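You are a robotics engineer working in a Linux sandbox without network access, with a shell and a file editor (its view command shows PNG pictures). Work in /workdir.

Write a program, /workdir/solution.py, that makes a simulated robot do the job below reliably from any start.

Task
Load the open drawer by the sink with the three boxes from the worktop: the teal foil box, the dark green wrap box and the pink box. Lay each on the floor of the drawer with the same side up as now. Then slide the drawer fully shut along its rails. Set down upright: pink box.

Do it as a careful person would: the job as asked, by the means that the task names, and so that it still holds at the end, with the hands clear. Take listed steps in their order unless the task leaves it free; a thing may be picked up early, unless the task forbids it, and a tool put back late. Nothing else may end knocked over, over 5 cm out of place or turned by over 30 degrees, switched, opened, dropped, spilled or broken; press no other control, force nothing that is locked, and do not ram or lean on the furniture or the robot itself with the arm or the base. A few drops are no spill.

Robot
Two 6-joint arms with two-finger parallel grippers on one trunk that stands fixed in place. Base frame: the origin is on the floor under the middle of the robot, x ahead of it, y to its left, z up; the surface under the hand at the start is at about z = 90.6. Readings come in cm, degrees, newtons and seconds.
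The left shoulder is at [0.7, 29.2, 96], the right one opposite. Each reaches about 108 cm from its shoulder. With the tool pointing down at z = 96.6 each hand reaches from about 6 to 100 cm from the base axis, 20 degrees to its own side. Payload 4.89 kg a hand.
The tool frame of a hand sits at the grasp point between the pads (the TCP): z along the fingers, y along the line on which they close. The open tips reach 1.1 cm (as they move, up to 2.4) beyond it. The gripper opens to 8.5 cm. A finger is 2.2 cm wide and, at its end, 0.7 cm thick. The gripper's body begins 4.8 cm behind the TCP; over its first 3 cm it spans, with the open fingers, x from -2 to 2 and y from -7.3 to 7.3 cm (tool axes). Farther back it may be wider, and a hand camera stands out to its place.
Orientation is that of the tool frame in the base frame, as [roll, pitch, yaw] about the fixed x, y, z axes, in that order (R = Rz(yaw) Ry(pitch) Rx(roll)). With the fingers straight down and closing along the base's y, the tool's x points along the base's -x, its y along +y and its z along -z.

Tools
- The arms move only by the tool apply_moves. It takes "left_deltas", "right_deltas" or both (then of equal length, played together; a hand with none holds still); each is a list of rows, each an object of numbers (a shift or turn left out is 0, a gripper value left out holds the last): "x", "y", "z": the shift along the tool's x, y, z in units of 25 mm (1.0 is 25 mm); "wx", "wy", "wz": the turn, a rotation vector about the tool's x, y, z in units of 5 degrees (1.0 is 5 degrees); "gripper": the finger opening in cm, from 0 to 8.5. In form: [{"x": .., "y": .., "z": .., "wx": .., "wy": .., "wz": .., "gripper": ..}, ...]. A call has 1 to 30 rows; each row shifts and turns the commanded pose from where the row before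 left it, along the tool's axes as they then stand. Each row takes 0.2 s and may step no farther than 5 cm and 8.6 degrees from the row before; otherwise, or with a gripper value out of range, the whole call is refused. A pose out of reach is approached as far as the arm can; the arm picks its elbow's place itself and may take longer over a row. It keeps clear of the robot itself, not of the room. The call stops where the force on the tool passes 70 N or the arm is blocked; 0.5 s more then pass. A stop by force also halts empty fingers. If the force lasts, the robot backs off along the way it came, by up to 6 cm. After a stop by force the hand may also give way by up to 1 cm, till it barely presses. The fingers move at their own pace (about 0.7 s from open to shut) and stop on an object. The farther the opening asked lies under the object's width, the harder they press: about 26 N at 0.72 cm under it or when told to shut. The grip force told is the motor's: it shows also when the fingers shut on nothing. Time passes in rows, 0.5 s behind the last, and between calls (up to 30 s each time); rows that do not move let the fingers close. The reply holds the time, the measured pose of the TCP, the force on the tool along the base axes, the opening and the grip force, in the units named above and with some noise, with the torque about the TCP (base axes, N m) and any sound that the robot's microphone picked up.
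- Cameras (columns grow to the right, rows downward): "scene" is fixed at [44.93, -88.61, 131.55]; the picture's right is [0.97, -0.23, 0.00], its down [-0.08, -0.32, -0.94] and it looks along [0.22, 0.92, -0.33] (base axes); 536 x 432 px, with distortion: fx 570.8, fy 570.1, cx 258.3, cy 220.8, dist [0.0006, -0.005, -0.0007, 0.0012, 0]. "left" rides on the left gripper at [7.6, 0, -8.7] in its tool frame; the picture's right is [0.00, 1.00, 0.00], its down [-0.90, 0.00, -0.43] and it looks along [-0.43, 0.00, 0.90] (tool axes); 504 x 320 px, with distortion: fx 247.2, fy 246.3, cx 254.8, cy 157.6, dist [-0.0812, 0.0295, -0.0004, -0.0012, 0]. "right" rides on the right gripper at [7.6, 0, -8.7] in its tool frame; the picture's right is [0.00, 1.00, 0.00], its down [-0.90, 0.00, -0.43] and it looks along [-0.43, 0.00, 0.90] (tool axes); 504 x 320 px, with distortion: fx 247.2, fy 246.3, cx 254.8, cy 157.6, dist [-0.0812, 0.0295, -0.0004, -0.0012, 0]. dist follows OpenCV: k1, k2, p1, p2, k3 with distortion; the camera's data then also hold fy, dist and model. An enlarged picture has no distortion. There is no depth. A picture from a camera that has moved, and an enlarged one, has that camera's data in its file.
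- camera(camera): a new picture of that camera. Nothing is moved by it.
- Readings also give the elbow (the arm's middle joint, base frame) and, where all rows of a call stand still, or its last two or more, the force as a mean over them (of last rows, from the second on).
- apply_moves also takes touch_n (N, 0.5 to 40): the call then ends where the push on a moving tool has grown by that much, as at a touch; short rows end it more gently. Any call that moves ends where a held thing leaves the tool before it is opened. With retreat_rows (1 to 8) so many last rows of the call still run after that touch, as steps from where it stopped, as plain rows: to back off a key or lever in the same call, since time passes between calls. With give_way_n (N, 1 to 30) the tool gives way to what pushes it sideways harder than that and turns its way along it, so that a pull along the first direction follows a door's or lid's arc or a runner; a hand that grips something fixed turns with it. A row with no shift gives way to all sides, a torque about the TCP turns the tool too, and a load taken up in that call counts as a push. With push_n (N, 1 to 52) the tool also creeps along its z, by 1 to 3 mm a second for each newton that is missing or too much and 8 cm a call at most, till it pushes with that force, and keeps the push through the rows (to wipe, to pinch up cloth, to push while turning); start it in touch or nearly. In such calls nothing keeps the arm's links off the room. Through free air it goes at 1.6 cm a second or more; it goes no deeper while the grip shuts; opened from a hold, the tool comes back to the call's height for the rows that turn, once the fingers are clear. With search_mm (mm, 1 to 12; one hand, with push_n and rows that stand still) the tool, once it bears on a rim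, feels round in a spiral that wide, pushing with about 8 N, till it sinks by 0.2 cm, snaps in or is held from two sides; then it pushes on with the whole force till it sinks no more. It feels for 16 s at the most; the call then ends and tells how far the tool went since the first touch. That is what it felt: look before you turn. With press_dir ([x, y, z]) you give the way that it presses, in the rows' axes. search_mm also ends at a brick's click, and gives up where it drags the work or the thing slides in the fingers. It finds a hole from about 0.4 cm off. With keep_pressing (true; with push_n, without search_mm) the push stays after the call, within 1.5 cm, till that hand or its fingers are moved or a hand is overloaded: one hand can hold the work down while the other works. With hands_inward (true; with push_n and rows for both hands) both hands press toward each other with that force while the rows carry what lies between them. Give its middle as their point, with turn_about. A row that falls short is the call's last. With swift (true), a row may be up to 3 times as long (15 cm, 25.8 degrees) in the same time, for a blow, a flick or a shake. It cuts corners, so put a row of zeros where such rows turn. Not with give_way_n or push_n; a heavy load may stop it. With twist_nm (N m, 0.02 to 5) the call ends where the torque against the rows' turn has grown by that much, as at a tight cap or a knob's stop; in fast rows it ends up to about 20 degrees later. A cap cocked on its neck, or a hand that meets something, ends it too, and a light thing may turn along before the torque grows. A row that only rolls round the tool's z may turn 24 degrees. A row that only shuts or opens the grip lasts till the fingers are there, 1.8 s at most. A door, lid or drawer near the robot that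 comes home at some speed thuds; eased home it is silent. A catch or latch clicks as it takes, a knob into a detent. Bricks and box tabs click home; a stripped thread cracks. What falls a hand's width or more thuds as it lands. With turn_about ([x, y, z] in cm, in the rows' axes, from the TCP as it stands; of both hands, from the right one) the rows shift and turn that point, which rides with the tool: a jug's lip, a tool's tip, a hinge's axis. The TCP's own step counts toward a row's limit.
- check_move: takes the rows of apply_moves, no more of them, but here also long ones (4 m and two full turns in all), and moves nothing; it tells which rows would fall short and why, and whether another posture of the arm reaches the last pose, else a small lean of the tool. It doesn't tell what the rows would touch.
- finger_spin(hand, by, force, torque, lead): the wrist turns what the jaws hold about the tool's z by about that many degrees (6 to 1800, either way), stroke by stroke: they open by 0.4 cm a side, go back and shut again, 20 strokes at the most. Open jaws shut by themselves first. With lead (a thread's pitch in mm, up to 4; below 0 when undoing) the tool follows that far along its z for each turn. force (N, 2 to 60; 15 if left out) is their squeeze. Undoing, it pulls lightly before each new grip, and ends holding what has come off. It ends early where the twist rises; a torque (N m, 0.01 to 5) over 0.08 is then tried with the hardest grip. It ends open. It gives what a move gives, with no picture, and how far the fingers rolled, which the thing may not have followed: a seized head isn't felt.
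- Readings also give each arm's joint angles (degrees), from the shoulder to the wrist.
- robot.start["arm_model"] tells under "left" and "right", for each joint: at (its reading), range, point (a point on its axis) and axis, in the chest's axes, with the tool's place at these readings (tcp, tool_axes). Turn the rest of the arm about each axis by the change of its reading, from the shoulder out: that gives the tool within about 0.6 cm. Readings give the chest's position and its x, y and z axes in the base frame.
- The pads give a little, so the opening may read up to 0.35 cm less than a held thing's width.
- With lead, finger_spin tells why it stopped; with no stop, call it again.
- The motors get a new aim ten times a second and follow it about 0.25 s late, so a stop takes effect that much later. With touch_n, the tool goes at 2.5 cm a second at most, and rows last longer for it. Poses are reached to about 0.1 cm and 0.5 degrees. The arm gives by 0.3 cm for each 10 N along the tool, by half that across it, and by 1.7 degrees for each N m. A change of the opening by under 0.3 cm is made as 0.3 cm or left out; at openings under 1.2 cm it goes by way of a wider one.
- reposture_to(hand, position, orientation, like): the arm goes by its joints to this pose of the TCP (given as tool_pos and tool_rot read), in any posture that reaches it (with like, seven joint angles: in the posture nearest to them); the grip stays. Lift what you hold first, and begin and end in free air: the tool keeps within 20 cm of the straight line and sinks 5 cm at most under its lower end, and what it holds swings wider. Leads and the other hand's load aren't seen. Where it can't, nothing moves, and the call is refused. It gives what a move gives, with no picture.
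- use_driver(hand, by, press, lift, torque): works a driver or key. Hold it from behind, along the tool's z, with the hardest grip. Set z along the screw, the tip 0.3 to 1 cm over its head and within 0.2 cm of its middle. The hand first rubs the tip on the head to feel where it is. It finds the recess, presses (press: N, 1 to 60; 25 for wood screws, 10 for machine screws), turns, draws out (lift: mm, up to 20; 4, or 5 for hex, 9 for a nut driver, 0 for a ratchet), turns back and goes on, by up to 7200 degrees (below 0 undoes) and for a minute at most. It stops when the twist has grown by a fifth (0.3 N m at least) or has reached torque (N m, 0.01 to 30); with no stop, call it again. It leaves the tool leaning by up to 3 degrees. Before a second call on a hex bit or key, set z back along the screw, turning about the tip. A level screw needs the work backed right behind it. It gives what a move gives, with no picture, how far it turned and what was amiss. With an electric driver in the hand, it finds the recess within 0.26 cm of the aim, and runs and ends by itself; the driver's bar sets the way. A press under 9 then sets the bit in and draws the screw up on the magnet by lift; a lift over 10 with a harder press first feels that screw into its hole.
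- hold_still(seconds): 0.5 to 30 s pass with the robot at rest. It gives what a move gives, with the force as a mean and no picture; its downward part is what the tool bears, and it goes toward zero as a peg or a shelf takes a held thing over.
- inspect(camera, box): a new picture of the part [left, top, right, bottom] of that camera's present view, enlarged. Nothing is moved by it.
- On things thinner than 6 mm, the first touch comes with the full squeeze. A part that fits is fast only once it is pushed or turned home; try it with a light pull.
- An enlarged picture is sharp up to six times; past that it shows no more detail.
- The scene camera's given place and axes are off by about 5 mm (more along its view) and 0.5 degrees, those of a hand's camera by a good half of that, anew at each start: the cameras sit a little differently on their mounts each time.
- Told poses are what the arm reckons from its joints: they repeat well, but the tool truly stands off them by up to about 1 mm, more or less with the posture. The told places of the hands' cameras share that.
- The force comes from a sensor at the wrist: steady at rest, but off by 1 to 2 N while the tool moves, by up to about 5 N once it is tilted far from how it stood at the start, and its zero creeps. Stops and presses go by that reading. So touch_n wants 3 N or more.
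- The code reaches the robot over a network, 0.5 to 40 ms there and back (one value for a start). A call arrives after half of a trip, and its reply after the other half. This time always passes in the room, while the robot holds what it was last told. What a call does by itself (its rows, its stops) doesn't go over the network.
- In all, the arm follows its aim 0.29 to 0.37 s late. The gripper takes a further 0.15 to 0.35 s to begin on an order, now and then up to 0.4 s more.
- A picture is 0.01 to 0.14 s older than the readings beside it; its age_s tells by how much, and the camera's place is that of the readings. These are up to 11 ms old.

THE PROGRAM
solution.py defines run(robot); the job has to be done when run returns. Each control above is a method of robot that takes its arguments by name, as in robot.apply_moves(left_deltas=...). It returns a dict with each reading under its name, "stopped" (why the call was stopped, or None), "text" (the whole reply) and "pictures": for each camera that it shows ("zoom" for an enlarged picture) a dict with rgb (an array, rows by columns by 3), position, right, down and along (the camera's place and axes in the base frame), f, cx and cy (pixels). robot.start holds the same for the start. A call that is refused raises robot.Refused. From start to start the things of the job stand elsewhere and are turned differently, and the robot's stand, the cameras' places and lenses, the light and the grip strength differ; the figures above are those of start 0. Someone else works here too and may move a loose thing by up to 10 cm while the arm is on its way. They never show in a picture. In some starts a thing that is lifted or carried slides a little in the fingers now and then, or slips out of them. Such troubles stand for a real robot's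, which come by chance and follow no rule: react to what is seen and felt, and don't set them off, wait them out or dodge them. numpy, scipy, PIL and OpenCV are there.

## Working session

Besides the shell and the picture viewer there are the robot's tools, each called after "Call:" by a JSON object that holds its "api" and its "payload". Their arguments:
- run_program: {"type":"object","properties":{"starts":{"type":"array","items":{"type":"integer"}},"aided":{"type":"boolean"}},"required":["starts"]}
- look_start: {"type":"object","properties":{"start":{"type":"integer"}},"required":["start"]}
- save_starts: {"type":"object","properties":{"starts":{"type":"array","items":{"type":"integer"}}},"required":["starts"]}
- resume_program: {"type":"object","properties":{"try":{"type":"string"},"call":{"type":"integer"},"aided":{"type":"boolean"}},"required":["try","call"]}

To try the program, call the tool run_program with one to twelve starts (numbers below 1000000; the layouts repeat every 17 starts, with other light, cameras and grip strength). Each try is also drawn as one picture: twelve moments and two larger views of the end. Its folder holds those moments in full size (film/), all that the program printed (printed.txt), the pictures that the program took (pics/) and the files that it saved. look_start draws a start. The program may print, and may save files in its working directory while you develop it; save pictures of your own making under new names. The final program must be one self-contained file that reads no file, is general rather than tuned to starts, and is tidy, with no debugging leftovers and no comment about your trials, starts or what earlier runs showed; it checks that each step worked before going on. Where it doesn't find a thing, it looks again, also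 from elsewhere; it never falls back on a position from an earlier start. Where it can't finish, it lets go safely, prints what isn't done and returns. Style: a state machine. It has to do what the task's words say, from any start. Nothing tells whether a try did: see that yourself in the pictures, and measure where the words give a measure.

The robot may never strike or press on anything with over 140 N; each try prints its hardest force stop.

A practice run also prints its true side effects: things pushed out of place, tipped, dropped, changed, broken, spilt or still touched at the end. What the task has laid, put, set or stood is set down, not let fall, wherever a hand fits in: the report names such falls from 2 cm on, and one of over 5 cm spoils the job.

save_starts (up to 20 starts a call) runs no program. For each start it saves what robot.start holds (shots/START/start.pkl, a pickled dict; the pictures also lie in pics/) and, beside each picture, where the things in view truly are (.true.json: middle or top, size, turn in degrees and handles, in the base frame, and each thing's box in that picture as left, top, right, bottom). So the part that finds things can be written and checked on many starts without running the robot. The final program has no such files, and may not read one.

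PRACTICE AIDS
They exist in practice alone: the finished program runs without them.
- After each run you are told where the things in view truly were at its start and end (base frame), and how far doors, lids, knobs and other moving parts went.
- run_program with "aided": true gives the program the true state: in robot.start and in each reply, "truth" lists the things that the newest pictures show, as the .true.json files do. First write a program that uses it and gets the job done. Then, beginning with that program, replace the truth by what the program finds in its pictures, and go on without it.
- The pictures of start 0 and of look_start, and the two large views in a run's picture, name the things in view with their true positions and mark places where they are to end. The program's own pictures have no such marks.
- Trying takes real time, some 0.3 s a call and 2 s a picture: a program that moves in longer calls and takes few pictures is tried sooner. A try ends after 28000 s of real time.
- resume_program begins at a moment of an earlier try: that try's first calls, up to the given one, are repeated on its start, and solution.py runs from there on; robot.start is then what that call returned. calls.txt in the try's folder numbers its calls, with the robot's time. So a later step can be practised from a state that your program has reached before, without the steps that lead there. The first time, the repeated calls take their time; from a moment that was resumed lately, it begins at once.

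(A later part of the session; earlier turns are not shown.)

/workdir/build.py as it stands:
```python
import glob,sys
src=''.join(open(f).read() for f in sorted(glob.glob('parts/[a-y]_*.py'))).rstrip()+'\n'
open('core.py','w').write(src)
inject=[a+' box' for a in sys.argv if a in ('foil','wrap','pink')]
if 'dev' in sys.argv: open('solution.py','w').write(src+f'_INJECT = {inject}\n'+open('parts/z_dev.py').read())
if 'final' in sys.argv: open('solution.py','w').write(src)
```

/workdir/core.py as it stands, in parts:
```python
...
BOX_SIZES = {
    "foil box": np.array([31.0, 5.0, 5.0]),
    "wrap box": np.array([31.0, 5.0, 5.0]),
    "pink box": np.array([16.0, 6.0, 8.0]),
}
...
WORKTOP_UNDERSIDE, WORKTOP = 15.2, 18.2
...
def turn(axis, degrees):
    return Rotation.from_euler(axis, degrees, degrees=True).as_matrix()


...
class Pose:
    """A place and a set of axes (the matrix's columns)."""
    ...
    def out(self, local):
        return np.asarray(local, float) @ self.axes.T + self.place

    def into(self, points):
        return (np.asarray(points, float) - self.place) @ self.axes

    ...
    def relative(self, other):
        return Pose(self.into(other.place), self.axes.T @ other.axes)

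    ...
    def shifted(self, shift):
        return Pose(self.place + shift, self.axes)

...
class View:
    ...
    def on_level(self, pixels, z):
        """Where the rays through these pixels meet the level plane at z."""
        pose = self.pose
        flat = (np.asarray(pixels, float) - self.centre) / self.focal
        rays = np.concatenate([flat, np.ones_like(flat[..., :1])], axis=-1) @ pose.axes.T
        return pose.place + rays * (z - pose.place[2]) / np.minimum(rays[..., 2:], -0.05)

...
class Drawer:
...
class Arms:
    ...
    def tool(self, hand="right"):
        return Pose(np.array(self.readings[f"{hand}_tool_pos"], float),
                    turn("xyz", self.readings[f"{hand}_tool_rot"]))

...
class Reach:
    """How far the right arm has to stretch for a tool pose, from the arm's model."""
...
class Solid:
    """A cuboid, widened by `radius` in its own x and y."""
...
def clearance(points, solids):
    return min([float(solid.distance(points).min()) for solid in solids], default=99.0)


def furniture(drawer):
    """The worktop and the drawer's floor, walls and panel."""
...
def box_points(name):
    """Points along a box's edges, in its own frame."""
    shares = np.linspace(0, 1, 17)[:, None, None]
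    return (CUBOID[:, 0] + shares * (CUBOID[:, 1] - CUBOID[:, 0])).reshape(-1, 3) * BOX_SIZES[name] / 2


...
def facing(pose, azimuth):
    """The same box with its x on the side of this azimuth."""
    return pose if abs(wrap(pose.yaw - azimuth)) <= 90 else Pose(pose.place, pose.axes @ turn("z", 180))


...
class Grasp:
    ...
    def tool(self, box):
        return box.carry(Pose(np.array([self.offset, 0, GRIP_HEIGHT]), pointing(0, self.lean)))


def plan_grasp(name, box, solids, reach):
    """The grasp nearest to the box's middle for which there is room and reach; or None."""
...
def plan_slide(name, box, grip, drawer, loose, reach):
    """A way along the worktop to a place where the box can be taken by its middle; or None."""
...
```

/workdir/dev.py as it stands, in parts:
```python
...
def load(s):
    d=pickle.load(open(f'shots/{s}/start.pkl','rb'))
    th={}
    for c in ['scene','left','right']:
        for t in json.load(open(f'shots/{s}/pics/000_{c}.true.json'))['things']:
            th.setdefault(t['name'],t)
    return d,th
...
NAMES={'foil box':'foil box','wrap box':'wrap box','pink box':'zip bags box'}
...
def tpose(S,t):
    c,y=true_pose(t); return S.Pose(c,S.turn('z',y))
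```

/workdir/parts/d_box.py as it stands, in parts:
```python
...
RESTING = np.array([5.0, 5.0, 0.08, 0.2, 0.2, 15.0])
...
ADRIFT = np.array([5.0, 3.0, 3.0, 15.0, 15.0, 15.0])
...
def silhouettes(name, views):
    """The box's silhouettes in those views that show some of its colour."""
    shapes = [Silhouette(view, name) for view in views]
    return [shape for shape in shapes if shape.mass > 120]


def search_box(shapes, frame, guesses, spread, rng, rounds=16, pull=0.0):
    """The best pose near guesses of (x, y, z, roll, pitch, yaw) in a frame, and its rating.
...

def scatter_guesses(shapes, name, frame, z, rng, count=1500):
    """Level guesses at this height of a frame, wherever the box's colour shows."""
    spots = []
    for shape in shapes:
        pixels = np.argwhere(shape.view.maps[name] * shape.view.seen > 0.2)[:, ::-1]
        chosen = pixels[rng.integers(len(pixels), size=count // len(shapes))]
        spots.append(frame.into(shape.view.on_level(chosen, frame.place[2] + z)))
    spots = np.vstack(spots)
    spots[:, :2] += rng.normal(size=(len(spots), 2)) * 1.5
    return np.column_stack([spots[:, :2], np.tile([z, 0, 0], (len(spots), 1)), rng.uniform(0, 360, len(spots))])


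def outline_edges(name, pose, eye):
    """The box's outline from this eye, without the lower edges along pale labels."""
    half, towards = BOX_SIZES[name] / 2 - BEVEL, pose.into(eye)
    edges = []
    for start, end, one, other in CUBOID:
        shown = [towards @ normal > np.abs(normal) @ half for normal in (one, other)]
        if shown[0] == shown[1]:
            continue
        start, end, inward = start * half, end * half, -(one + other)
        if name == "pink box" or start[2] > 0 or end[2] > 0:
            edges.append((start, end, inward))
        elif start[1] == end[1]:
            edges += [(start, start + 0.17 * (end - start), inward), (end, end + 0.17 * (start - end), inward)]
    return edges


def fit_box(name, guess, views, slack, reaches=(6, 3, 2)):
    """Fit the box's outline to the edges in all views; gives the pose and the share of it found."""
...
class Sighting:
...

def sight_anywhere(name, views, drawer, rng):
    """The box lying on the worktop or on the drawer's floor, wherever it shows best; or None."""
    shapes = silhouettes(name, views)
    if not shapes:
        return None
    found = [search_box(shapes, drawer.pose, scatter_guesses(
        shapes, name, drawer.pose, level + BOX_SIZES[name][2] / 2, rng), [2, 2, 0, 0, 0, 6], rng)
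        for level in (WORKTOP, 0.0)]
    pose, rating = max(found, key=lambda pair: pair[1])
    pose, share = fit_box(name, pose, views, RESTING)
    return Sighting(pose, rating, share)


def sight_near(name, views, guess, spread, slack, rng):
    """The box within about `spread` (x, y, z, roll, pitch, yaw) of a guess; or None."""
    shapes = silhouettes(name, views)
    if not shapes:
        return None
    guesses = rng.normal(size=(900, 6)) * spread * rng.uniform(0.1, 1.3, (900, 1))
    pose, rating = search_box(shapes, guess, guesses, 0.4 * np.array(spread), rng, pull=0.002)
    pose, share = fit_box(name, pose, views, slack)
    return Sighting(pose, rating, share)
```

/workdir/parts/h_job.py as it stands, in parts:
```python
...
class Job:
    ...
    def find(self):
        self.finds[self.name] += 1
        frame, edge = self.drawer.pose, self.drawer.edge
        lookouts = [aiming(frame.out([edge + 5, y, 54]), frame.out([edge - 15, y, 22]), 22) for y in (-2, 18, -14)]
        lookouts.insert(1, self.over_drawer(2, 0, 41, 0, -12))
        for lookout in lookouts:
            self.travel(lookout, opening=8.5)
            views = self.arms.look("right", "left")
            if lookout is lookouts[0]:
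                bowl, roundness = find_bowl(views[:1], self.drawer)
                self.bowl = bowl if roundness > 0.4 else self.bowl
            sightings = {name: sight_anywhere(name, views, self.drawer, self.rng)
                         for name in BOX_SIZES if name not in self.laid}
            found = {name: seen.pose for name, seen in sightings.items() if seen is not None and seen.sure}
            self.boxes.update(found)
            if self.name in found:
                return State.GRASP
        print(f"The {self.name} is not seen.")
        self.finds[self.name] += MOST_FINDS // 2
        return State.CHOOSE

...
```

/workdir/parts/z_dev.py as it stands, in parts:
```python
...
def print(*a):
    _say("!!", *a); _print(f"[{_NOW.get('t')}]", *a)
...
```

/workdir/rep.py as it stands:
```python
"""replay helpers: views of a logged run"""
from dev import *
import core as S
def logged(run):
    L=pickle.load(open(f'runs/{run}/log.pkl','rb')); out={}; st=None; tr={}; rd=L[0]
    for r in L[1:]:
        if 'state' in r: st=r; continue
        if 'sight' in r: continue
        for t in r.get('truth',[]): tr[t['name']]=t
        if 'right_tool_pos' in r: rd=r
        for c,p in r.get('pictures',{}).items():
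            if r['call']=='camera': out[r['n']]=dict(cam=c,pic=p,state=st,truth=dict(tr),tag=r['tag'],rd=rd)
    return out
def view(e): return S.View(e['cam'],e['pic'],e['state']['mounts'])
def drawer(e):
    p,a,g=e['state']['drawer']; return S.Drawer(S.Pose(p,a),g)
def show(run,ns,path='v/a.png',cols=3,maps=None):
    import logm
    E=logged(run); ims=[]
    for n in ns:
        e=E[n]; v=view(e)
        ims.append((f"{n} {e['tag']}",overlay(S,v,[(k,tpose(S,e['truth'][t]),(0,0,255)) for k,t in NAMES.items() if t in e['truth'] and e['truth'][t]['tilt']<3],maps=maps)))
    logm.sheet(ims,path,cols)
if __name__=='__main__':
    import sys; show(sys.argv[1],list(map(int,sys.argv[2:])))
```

```bash
cd /workdir && python3 - <<'E'
f='parts/d_box.py'
s=open(f).read()
a=s.index('def scatter_guesses'); b=s.index('def outline_edges')
s=s[:a]+'''def scatter_guesses(shapes, name, frame, heights, rng):
    """Level guesses at these heights of a frame, wherever the box's colour shows."""
    spots = []
    for shape, share in zip(shapes, np.array_split(heights, len(shapes))):
        pixels = np.argwhere(shape.view.maps[name] * shape.view.seen > 0.2)[:, ::-1]
        chosen = pixels[rng.integers(len(pixels), size=len(share))]
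        spots.append(frame.into(shape.view.on_level(chosen, frame.place[2] + share[:, None])))
    count = len(heights)
    return np.column_stack([np.vstack(spots)[:, :2] + rng.normal(size=(count, 2)) * 1.5, heights,
                            np.zeros((count, 2)), rng.uniform(0, 360, count)])


'''+s[b:]
a=s.index('def sight_anywhere'); b=s.index('def sight_near')
s=s[:a]+'''def sight_flat(name, views, drawer, rng):
    """The box lying flat on the worktop or on the drawer's floor, wherever it shows best; or None."""
    shapes = silhouettes(name, views)
    if not shapes:
        return None
    found = [search_box(shapes, drawer.pose, scatter_guesses(
        shapes, name, drawer.pose, np.full(1500, level + BOX_SIZES[name][2] / 2), rng), [2, 2, 0, 0, 0, 6], rng)
        for level in (WORKTOP, 0.0)]
    pose, rating = max(found, key=lambda pair: pair[1])
    pose, share = fit_box(name, pose, views, RESTING)
    return Sighting(pose, rating, share)


def sight_tumbled(name, views, drawer, rng):
    """The box in whatever pose shows best; or None."""
    shapes = silhouettes(name, views)
    if not shapes:
        return None
    found = []
    for _ in range(3):
        guesses = scatter_guesses(shapes, name, drawer.pose, rng.uniform(2, 24, 3000), rng)
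        guesses[:, 3:5] = rng.uniform(-90, 90, (len(guesses), 2))
        found.append(search_box(shapes, drawer.pose, guesses, [2, 2, 2, 15, 10, 10], rng, rounds=22))
    pose, rating = max(found, key=lambda pair: pair[1])
    pose, share = fit_box(name, righted(name, pose), views, ADRIFT)
    return Sighting(pose, rating, share)


def righted(name, pose):
    """Of the poses in which the box has the same shape, the one whose z is most nearly up."""
    step = 90 if BOX_SIZES[name][1] == BOX_SIZES[name][2] else 180
    return Pose(pose.place, max((pose.axes @ turn("x", roll) for roll in range(0, 360, step)), key=lambda axes: axes[2, 2]))


'''+s[b:]
open(f,'w').write(s)
s=open('parts/h_job.py').read().replace('sight_anywhere','sight_flat'); open('parts/h_job.py','w').write(s)
E
python3 build.py; nproc; cat > t_any.py <<'E'
import os; os.environ['OMP_NUM_THREADS']='1'; os.environ['OPENBLAS_NUM_THREADS']='1'
from rep import *
import glob,sys,time
from multiprocessing import Pool
cv2.setNumThreads(1)
def job(run):
    E=logged(run); ns=sorted(E); out=[]; seen=set()
    # check view followed by find view(s)
    for n in ns:
        e=E[n]
        if e['tag'].startswith('check') and e['cam']=='right' and n+1 in E:
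            nx=[m for m in ns if m>n+1 and E[m]['cam']=='right'][:1]
            if nx and not E[nx[0]]['tag'].startswith('find'): nx=[]
            V=[view(E[m]) for m in [n,n+1]+nx]; d=drawer(e); T=E[(nx or [n+1])[0]]['truth']
            for k,t in NAMES.items():
                if t not in T or 'centre' not in T[t]: continue
                t=T[t]; key=(k,tuple(np.round(t['centre'])),t['tilt'])
                if key in seen: continue
                seen.add(key); rng=np.random.default_rng(0)
                a=S.sight_flat(k,V,d,rng); t0=time.time(); b=S.sight_tumbled(k,V,d,rng)
                if a is None: out.append((run,n,k,t['tilt'],None)); continue
                out.append((run,n,k,t['tilt'],dict(z=d.pose.into(t['centre'])[2],ar=a.rating,as_=a.share,ae=np.linalg.norm(a.pose.place-t['centre']),br=b.rating,bs=b.share,be=np.linalg.norm(b.pose.place-t['centre']),bt=np.degrees(np.arccos(b.pose.axes[2,2])),bp=np.degrees(np.arcsin(abs(b.pose.axes[2,0]))),bz=d.pose.into(b.pose.place)[2],t=time.time()-t0,nv=len(V))))
    return out
if __name__=='__main__':
    runs=sorted(os.path.basename(r) for a in sys.argv[1:] for r in glob.glob(f'runs/{a}*'))
    R=sum(Pool(4).map(job,runs),[]); pickle.dump(R,open('any.pkl','wb'))
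    flat=[r for r in R if r[4] and r[3]==0 and (abs(r[4]['z']-2.5)<.8 or abs(r[4]['z']-4)<.6 or abs(r[4]['z']-20.7)<.8 or abs(r[4]['z']-22.2)<.6)]
    A=np.array([[r[4][k] for k in ('ar','as_','ae','br','bs','be','bt','t')]+[r[4]['br']-r[4]['ar']] for r in flat]); print(len(A),'ar as ae br bs be bt t gain'); print(np.percentile(A,[0,5,50,95,100],axis=0))
    for r in R:
        if r not in flat or r[4]['br']-r[4]['ar']>.06 or r[4]['ae']>1: print(r[0][4:],r[1],r[2][:4],r[3],r[4] and ' '.join(f'{k}{v:.2f}' for k,v in r[4].items() if k!='t'))
E
time python3 t_any.py 012_start1 012_start23 013
```

```text
2
50 ar as ae br bs be bt t gain
[[ 0.67  0.37  0.07  0.69  0.37  0.18  0.27  0.63  0.  ]
 [ 0.73  0.48  0.11  0.74  0.54  0.23  0.49  0.65  0.  ]
 [ 0.83  0.78  0.38  0.84  0.79  0.55  3.35  1.02  0.01]
 [ 0.9   0.9   0.71  0.93  0.87  1.46 29.66  1.44  0.04]
 [ 0.92  0.91  2.29  0.94  0.89  3.7  89.72  1.46  0.06]]
start29 116 wrap 65 z15.28 ar0.59 as_0.18 ae5.49 br0.87 bs0.77 be0.26 bt64.80 bp64.29 bz15.31 nv3.00
start29 164 pink 20 z24.88 ar0.74 as_0.37 ae4.01 br0.87 bs0.82 be0.21 bt21.24 bp18.79 bz24.85 nv3.00
start30 43 foil 90 z2.17 ar0.84 as_0.62 ae0.37 br0.85 bs0.74 be0.60 bt11.35 bp0.00 bz2.23 nv3.00
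start30 43 pink 0 z21.87 ar0.68 as_0.37 ae2.29 br0.69 bs0.37 be3.70 bt4.56 bp3.97 bz23.16 nv3.00
start30 91 wrap 39 z11.47 ar0.53 as_0.28 ae10.61 br0.76 bs0.74 be0.57 bt40.64 bp39.68 bz11.94 nv3.00
start31 152 pink 88 z6.31 ar0.80 as_0.41 ae2.67 br0.85 bs0.77 be0.69 bt83.36 bp25.21 bz5.76 nv3.00
start32 43 foil 69 z15.61 ar0.55 as_0.13 ae5.24 br0.84 bs0.76 be0.66 bt67.30 bp67.29 bz15.40 nv3.00
start32 153 foil 160 z7.71 ar0.52 as_0.07 ae14.70 br0.81 bs0.64 be0.68 bt21.12 bp19.94 bz8.12 nv3.00
start32 153 wrap 81 z8.51 ar0.43 as_0.35 ae6.15 br0.60 bs0.75 be0.86 bt23.37 bp21.52 bz7.89 nv3.00
start32 194 pink 90 z7.91 ar0.65 as_0.21 ae3.95 br0.92 bs0.88 be0.33 bt87.85 bp42.55 bz7.78 nv3.00
start33 43 foil 63 z14.83 ar0.60 as_0.20 ae6.54 br0.92 bs0.90 be0.14 bt63.24 bp63.14 bz14.89 nv3.00
start33 43 pink 0 z21.93 ar0.77 as_0.43 ae1.18 br0.80 bs0.72 be0.87 bt9.86 bp7.74 bz22.67 nv3.00
start33 261 foil 151 z9.53 ar0.55 as_0.13 ae11.29 br0.87 bs0.65 be0.44 bt32.95 bp29.30 bz9.22 nv3.00
start33 261 wrap 20 z7.43 ar0.50 as_0.25 ae7.84 br0.77 bs0.42 be8.49 bt18.70 bp15.88 bz10.42 nv3.00
start33 309 pink 77 z12.83 ar0.58 as_0.24 ae9.56 br0.89 bs0.88 be0.22 bt76.57 bp35.05 bz13.02 nv3.00
start34 43 foil 66 z15.08 ar0.56 as_0.18 ae7.02 br0.85 bs0.75 be0.44 bt64.60 bp64.41 bz15.40 nv3.00
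start34 203 foil 160 z7.48 ar0.35 as_0.05 ae13.70 br0.52 bs0.91 be0.67 bt21.28 bp20.53 bz8.07 nv3.00
real	0m32.507s
user	0m58.112s
sys	0m1.365s
```

```bash
cd /workdir && cat > stat.py.txt <<'E'
E
rm stat.py.txt; cat > shares.py <<'E'
import sys,glob,re,collections,numpy as np
np.set_printoptions(suppress=True,precision=2,linewidth=200)
D=collections.defaultdict(list)
for run in sum([glob.glob(f'runs/{a}*') for a in sys.argv[1:]],[]):
    st=''
    for l in open(run+'/trace.txt'):
        if l[0].isupper(): st=l.split()[0]
        m=re.search(r'(sight_\w+) (\w+) box .* r([\d.]+) s([\d.]+)(?: err \[(.*)\] ttilt (\d+))?',l)
        if m:
            e=np.array(m[5].split(),float) if m[5] else np.zeros(4)
            D[st,m[1],m[2]].append([float(m[3]),float(m[4]),*np.abs(e)])
for k in sorted(D):
    A=np.array(D[k]); print(*k,len(A),'r',np.percentile(A[:,0],[0,10,50]),'s',np.percentile(A[:,1],[0,10,50]),'maxerr',A[:,2:].max(0))
E
python3 shares.py 012; python3 rep.py 013_start30 43 44 46 91 92 94
```

```text
CHECK sight_anywhere foil 36 r [0.75 0.78 0.83] s [0.54 0.68 0.78] maxerr [0.18 0.35 0.46 1.5 ]
CHECK sight_anywhere pink 12 r [0.87 0.88 0.9 ] s [0.47 0.54 0.56] maxerr [0.28 0.28 0.47 0.49]
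CHECK sight_anywhere wrap 24 r [0.84 0.87 0.92] s [0.57 0.72 0.8 ] maxerr [0.2  0.19 0.5  0.5 ]
FIND sight_anywhere foil 14 r [0.75 0.75 0.81] s [0.69 0.81 0.88] maxerr [0.2  0.32 0.46 1.65]
FIND sight_anywhere pink 38 r [0.79 0.81 0.87] s [0.67 0.75 0.84] maxerr [0.45 0.34 0.5  1.59]
FIND sight_anywhere wrap 26 r [0.79 0.81 0.84] s [0.63 0.67 0.83] maxerr [0.54 0.39 0.48 0.48]
GRASP sight_near foil 59 r [0.69 0.74 0.79] s [0.69 0.78 0.88] maxerr [0.62 0.23 0.54 0.66]
GRASP sight_near pink 36 r [0.82 0.83 0.89] s [0.56 0.74 0.88] maxerr [0.72 0.3  0.53 0.91]
GRASP sight_near wrap 72 r [0.76 0.82 0.86] s [0.62 0.76 0.86] maxerr [0.64 0.26 0.79 0.8 ]
LOWER sight_near foil 24 r [0.73 0.75 0.82] s [0.68 0.77 0.87] maxerr [0.41 0.23 0.49 0.6 ]
LOWER sight_near pink 24 r [0.9  0.91 0.93] s [0.7  0.79 0.9 ] maxerr [0.36 0.21 0.46 0.49]
LOWER sight_near wrap 24 r [0.69 0.84 0.88] s [0.5  0.67 0.83] maxerr [0.43 0.24 0.53 0.67]
```

View /workdir/v/a.png

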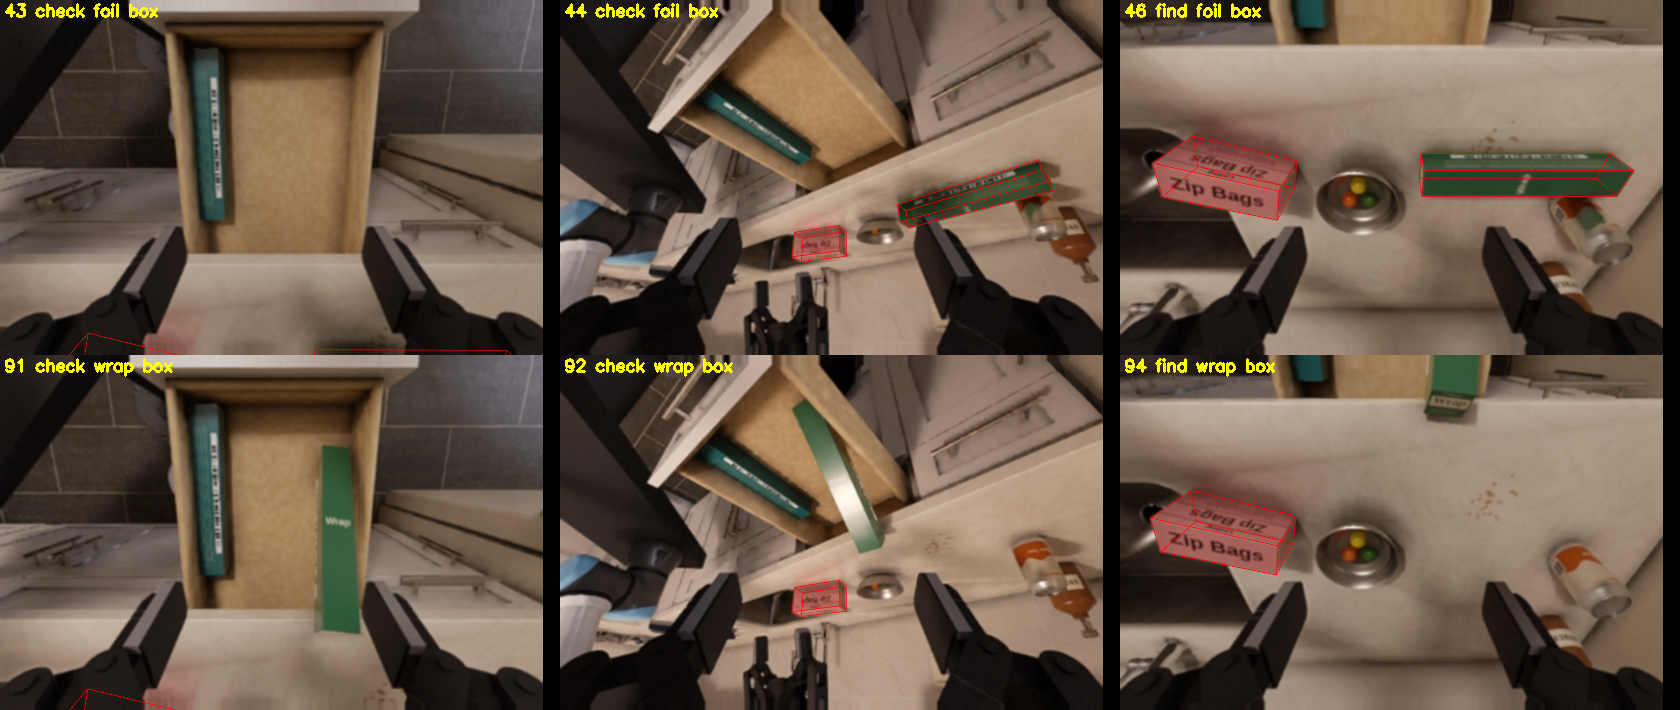

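```bash
cd /workdir && cat > t_cov.py <<'E'
import os; os.environ['OMP_NUM_THREADS']='1'; os.environ['OPENBLAS_NUM_THREADS']='1'
from dev import *
import core as S, collections
rng=np.random.default_rng(0); C=collections.Counter(); bad=[]
for s in range(17):
    d,th=load(s); c=np.array(th['wrap cabinet drawer inside']['top']); dr=S.Drawer(S.Pose(c,S.turn('z',135))); R=S.Reach(d)
    B={n:S.facing(tpose(S,th[NAMES[n]]),195) for n in NAMES}
    w=dr.pose.into(B['wrap box'].place); bowl=S.Solid(S.Pose(dr.pose.out([-37.1,w[1]+26,20.3]),np.eye(3)),S.UP*2.1,7)
    for i,n in enumerate(NAMES):
        loose=[S.Solid(B[k],S.BOX_SIZES[k]/2) for k in list(NAMES)[i+1:]]+[bowl]
        for _ in range(25):
            a=rng.uniform(0,6.283); b=B[n].shifted(np.array([np.cos(a),np.sin(a),0])*rng.uniform(4,10)); p=dr.pose.into(b.place)
            if S.clearance(b.out(S.box_points(n)),loose)<0.2 or p[0]>-15 or (n=='pink box' and p[1]>26): continue
            g=S.plan_grasp(n,b,loose+S.furniture(dr),R)
            if g is None: k='nograsp'
            elif g.lean==0 and abs(g.offset)<2.8: k='direct'
            elif S.plan_slide(n,b,b.relative(g.tool(b)),dr,loose,R): k='slide'
            else: k='noslide' if abs(g.offset)>4.5 else 'lean carry'
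            C[n,k]+=1
            if k.startswith('no'): bad.append((s,n,k,p[:2].round(1),g and (float(g.offset),g.lean),round(S.clearance(b.out(S.box_points(n)),loose),1)))
for k in sorted(C): print(k,C[k])
for b in bad[:40]: print(*b)
E
time python3 t_cov.py
```

```text
('foil box', 'direct') 183
('foil box', 'slide') 29
('pink box', 'direct') 206
('pink box', 'slide') 8
('wrap box', 'direct') 32
('wrap box', 'nograsp') 9
('wrap box', 'slide') 293
5 wrap box nograsp [-35.8 -27.3] None 11.3
7 wrap box nograsp [-34.5 -27.4] None 10.5
7 wrap box nograsp [-31.9 -29.3] None 12.6
7 wrap box nograsp [-37.7 -25.7] None 8.9
7 wrap box nograsp [-38.2 -25.7] None 8.8
7 wrap box nograsp [-37.3 -26.9] None 10.0
12 wrap box nograsp [-39.2 -24.1] None 7.8
12 wrap box nograsp [-33.  -28.8] None 12.5
16 wrap box nograsp [-36.8 -25.8] None 11.1
real	0m12.138s
user	0m11.313s
sys	0m0.166s
```

```bash
cd /workdir && ls && wc -l parts/*.py && cat parts/a_head.py parts/b_view.py
```

```text
afterdrop.py
any.pkl
build.py
col.py
col2.py
core.py
dev.py
logm.py
mont.py
ov.py
parts
parts_v1
pics
rep.py
runs
scan.py
shares.py
shots
solution.py
start0
summ.py
t_any.py
t_bowl.py
t_box.py
t_cov.py
t_dim.py
t_dim2.py
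t_dr.py
t_plan.py
t_run.py
t_run2.py
tr.sh
tri.py
v
   84 parts/a_head.py
  132 parts/b_view.py
  115 parts/c_drawer.py
  194 parts/d_box.py
   27 parts/e_bowl.py
  145 parts/f_arms.py
  163 parts/g_plan.py
  340 parts/h_job.py
   83 parts/z_dev.py
 1283 total
"""Load the three boxes into the open drawer and slide the drawer shut.

The right hand does the work; the left hand only holds its camera as a second eye.
Things are found by fitting their shapes to the pictures. Lengths are in cm.
"""
import itertools
from collections import Counter
from dataclasses import dataclass
from enum import Enum, auto

import cv2
import numpy as np
from scipy.optimize import least_squares
from scipy.spatial.transform import Rotation

UP = np.array([0.0, 0.0, 1.0])

# Length, width and height of the boxes, in the order in which they are loaded.
BOX_SIZES = {
    "foil box": np.array([31.0, 5.0, 5.0]),
    "wrap box": np.array([31.0, 5.0, 5.0]),
    "pink box": np.array([16.0, 6.0, 8.0]),
}

# The drawer's shape in its own frame: origin in the middle of its floor, x out along
# the rails, y across, z up.
INNER_FRONT, INNER_SIDE = 20.0, 15.0
OUTER_SIDE, RIM, UNDERSIDE = 16.05, 9.9, -0.6
PANEL_BACK, PANEL_FACE, PANEL_SIDE, PANEL_TOP = 21.1, 23.1, 19.1, 13.6
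WORKTOP_UNDERSIDE, WORKTOP = 15.2, 18.2
USUAL_EDGE = -13.5
TOLD_WORKTOP_Z = 90.6


def turn(axis, degrees):
    return Rotation.from_euler(axis, degrees, degrees=True).as_matrix()


def ramp(value, low, high):
    return np.clip((value - low) / (high - low), 0.0, 1.0)


def wrap(degrees, period=360.0):
    return (degrees + period / 2) % period - period / 2


def bearing(vector):
    return float(np.degrees(np.arctan2(vector[1], vector[0])))


@dataclass
class Pose:
    """A place and a set of axes (the matrix's columns)."""
    place: np.ndarray
    axes: np.ndarray

    def out(self, local):
        return np.asarray(local, float) @ self.axes.T + self.place

    def into(self, points):
        return (np.asarray(points, float) - self.place) @ self.axes

    def carry(self, local):
        return Pose(self.out(local.place), self.axes @ local.axes)

    def relative(self, other):
        return Pose(self.into(other.place), self.axes.T @ other.axes)

    def nudged(self, step):
        """Moved along and turned about (degrees) its own axes."""
        return self.carry(Pose(step[:3], Rotation.from_rotvec(step[3:6], degrees=True).as_matrix()))

    def shifted(self, shift):
        return Pose(self.place + shift, self.axes)

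    @property
    def inverse(self):
        return Pose(-self.place @ self.axes, self.axes.T)

    @property
    def yaw(self):
        return bearing(self.axes[:, 0])


# ---------------------------------------------------------------- pictures

class View:
    """One undistorted picture with its camera's pose and its colour maps."""
    BORDER = 14

    def __init__(self, name, picture, mounts):
        self.name, self.mounts = name, mounts
        self.told = Pose(np.array(picture["position"], float), Rotation.from_matrix(
            np.column_stack([picture["right"], picture["down"], picture["along"]])).as_matrix())
        self.focal = np.array([picture["f"], picture.get("fy", picture["f"])], float)
        self.centre = np.array([picture["cx"], picture["cy"]], float) + self.BORDER
        raw = np.asarray(picture["rgb"], np.float32)
        self.size = np.array(raw.shape[1::-1]) + 2 * self.BORDER
        lens = np.diag([*self.focal, 1.0])
        padded = lens.copy()
        lens[:2, 2], padded[:2, 2] = self.centre - self.BORDER, self.centre
        x, y = cv2.initUndistortRectifyMap(lens, np.array(picture.get("dist", np.zeros(5)), float),
                                           None, padded, tuple(map(int, self.size)), cv2.CV_32FC1)
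        self.seen = ((x >= 0) & (x <= raw.shape[1] - 1)
                     & (y >= 0) & (y <= raw.shape[0] - 1)).astype(np.float32)
        self.rgb = cv2.GaussianBlur(cv2.remap(raw, x, y, cv2.INTER_LINEAR,
                                              borderMode=cv2.BORDER_REPLICATE), (0, 0), 0.7)
        self.maps = self._colour_maps()

    def _colour_maps(self):
        """How much each pixel looks like each material, from 0 to 1."""
        light = self.rgb.mean(axis=2)
        spread = (light + 18) * (285 - light) / 200
        chroma = (self.rgb[..., [0, 2]] - self.rgb[..., 1:2]) / spread[..., None]
        pale = chroma[(light > np.percentile(light, 45)) & (light < 235)][::5]
        grey = np.array([0.17, -0.17], np.float32)
        for radius in (0.17, 0.13, 0.11):
            near = pale[np.linalg.norm(pale - grey, axis=1) < radius]
            if len(near) > 1500:
                grey = np.median(near, axis=0)
        red, blue = np.moveaxis(chroma - grey, 2, 0)
        tint = red + 0.45 * blue
        lit = ramp(light, 14, 28)
        greenish = ramp(-tint, 0.16, 0.32) * lit
        yellowish = ramp(-blue / np.maximum(-tint, 0.1), 0.0, 0.16)
        maps = {
            "foil box": greenish * (1 - yellowish),
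            "wrap box": greenish * yellowish,
            "pink box": ramp(tint, 0.2, 0.36) * ramp(blue, -0.12, -0.04) * lit,
            "wood": ramp(-blue, 0.06, 0.22) * (1 - ramp(np.abs(tint - 0.03), 0.15, 0.25)) * lit,
            "light": np.log(light + 20),
            "dark": 1 - ramp(light, 35, 55),
        }
        return {name: values.astype(np.float32) for name, values in maps.items()}

    @property
    def pose(self):
        return self.told.nudged(self.mounts[self.name])

    def project(self, points, pose=None):
        local = (pose or self.pose).into(points)
        return local[..., :2] / np.maximum(local[..., 2:], 0.5) * self.focal + self.centre

    def on_level(self, pixels, z):
        """Where the rays through these pixels meet the level plane at z."""
        pose = self.pose
        flat = (np.asarray(pixels, float) - self.centre) / self.focal
        rays = np.concatenate([flat, np.ones_like(flat[..., :1])], axis=-1) @ pose.axes.T
        return pose.place + rays * (z - pose.place[2]) / np.minimum(rays[..., 2:], -0.05)

    def find_edges(self, points, tangents, inner, material, reach, contrast):
        """Look across predicted edges for the place where a material ends.

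        `inner` are points on the material's side. Gives the points whose edge was found,
        the pixels of those edges, their normals, and how many points were in the picture.
        """
        pixels = self.project(points)
        along = self.project(points + 0.1 * tangents) - pixels
        along /= np.linalg.norm(along, axis=1, keepdims=True) + 1e-9
        normals = along[:, ::-1] * [1, -1]
        normals *= np.where(np.sum(normals * (pixels - self.project(inner)), 1) < 0, -1, 1)[:, None]
        offsets = np.arange(-reach - 4, reach + 4.1, 0.5)
        lines = pixels[:, None] + offsets[None, :, None] * normals[:, None]

        def profile(image):
            return sum(sample(image, lines + k * along[:, None]) for k in (-1.5, 0, 1.5)) / 3

        seen, amount, colour = profile(self.seen) > 0.99, profile(self.maps[material]), profile(self.rgb)
        step = (amount[:, :-8] - amount[:, 8:]) * (seen[:, :-8] & seen[:, 8:])
        near = np.exp(-0.5 * (offsets[4:-4] / reach) ** 2) * (np.abs(offsets[4:-4]) <= reach)
        best = np.argmax(step * near, axis=1)
        rows = np.arange(len(points))
        window = best[:, None] + 4 + np.arange(-3, 4)
        change = colour[rows[:, None], window + 1] - colour[rows[:, None], window - 1]
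        jump = colour[rows, best + 8] - colour[rows, best]
        slope = np.maximum(np.sum(change * jump[:, None], axis=2), 0)
        weight = np.maximum(slope - 0.5 * slope.max(axis=1, keepdims=True), 0) + 1e-9
        shift = np.sum(weight * offsets[window], axis=1) / weight.sum(axis=1)
        in_picture = seen[:, len(offsets) // 2] & (self.pose.into(points)[:, 2] > 1.5)
        found = in_picture & (step[rows, best] > contrast)
        return found, (pixels + shift[:, None] * normals)[found], normals[found], int(in_picture.sum())


def sample(image, pixels):
    """The image's values at an (n, m, 2) array of pixels; zero outside of it."""
    return cv2.remap(image, np.clip(pixels, -9, 9000).astype(np.float32), None, cv2.INTER_LINEAR)


def edge_points(view, frame, edges, spacing=5.0):
    """Points along (start, end, inward) edges of a frame, evenly spread in the picture."""
    parts = []
    fine = np.linspace(0, 1, 41)[:, None]
    for start, end, inward in edges:
        start, end = np.array(start, float), np.array(end, float)
        pixels = np.clip(view.project(frame.out(start + fine * (end - start))), -5, view.size + 5)
        run = np.append(0, np.cumsum(np.linalg.norm(np.diff(pixels, axis=0), axis=1) + 1e-6))
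        count = int(np.clip(run[-1] / spacing, 2, 24))
        share = np.interp((np.arange(count) + 0.5) / count * run[-1], run, fine[:, 0])
        local = start + share[:, None] * (end - start)
        tangent = (end - start) / np.linalg.norm(end - start)
        parts.append(np.stack([local, np.tile(tangent, (count, 1)), local + 0.2 * np.array(inward)]))
    local, tangents, inner = np.concatenate(parts, axis=1)
    return local, tangents @ frame.axes.T, frame.out(inner)


def climb(score, guesses, spread, rng, rounds=14, keep=24, brood=14):
    """The best parameters near these guesses, by a shrinking random search."""
    scores = score(guesses)
    for k in range(rounds):
        best = np.argsort(-scores)[:keep]
        young = np.repeat(guesses[best], brood, axis=0)
        young += rng.normal(size=young.shape) * spread * 0.82 ** k
        guesses, scores = np.vstack([guesses[best], young]), np.append(scores[best], score(young))
    return guesses[np.argmax(scores)], float(scores.max())
```

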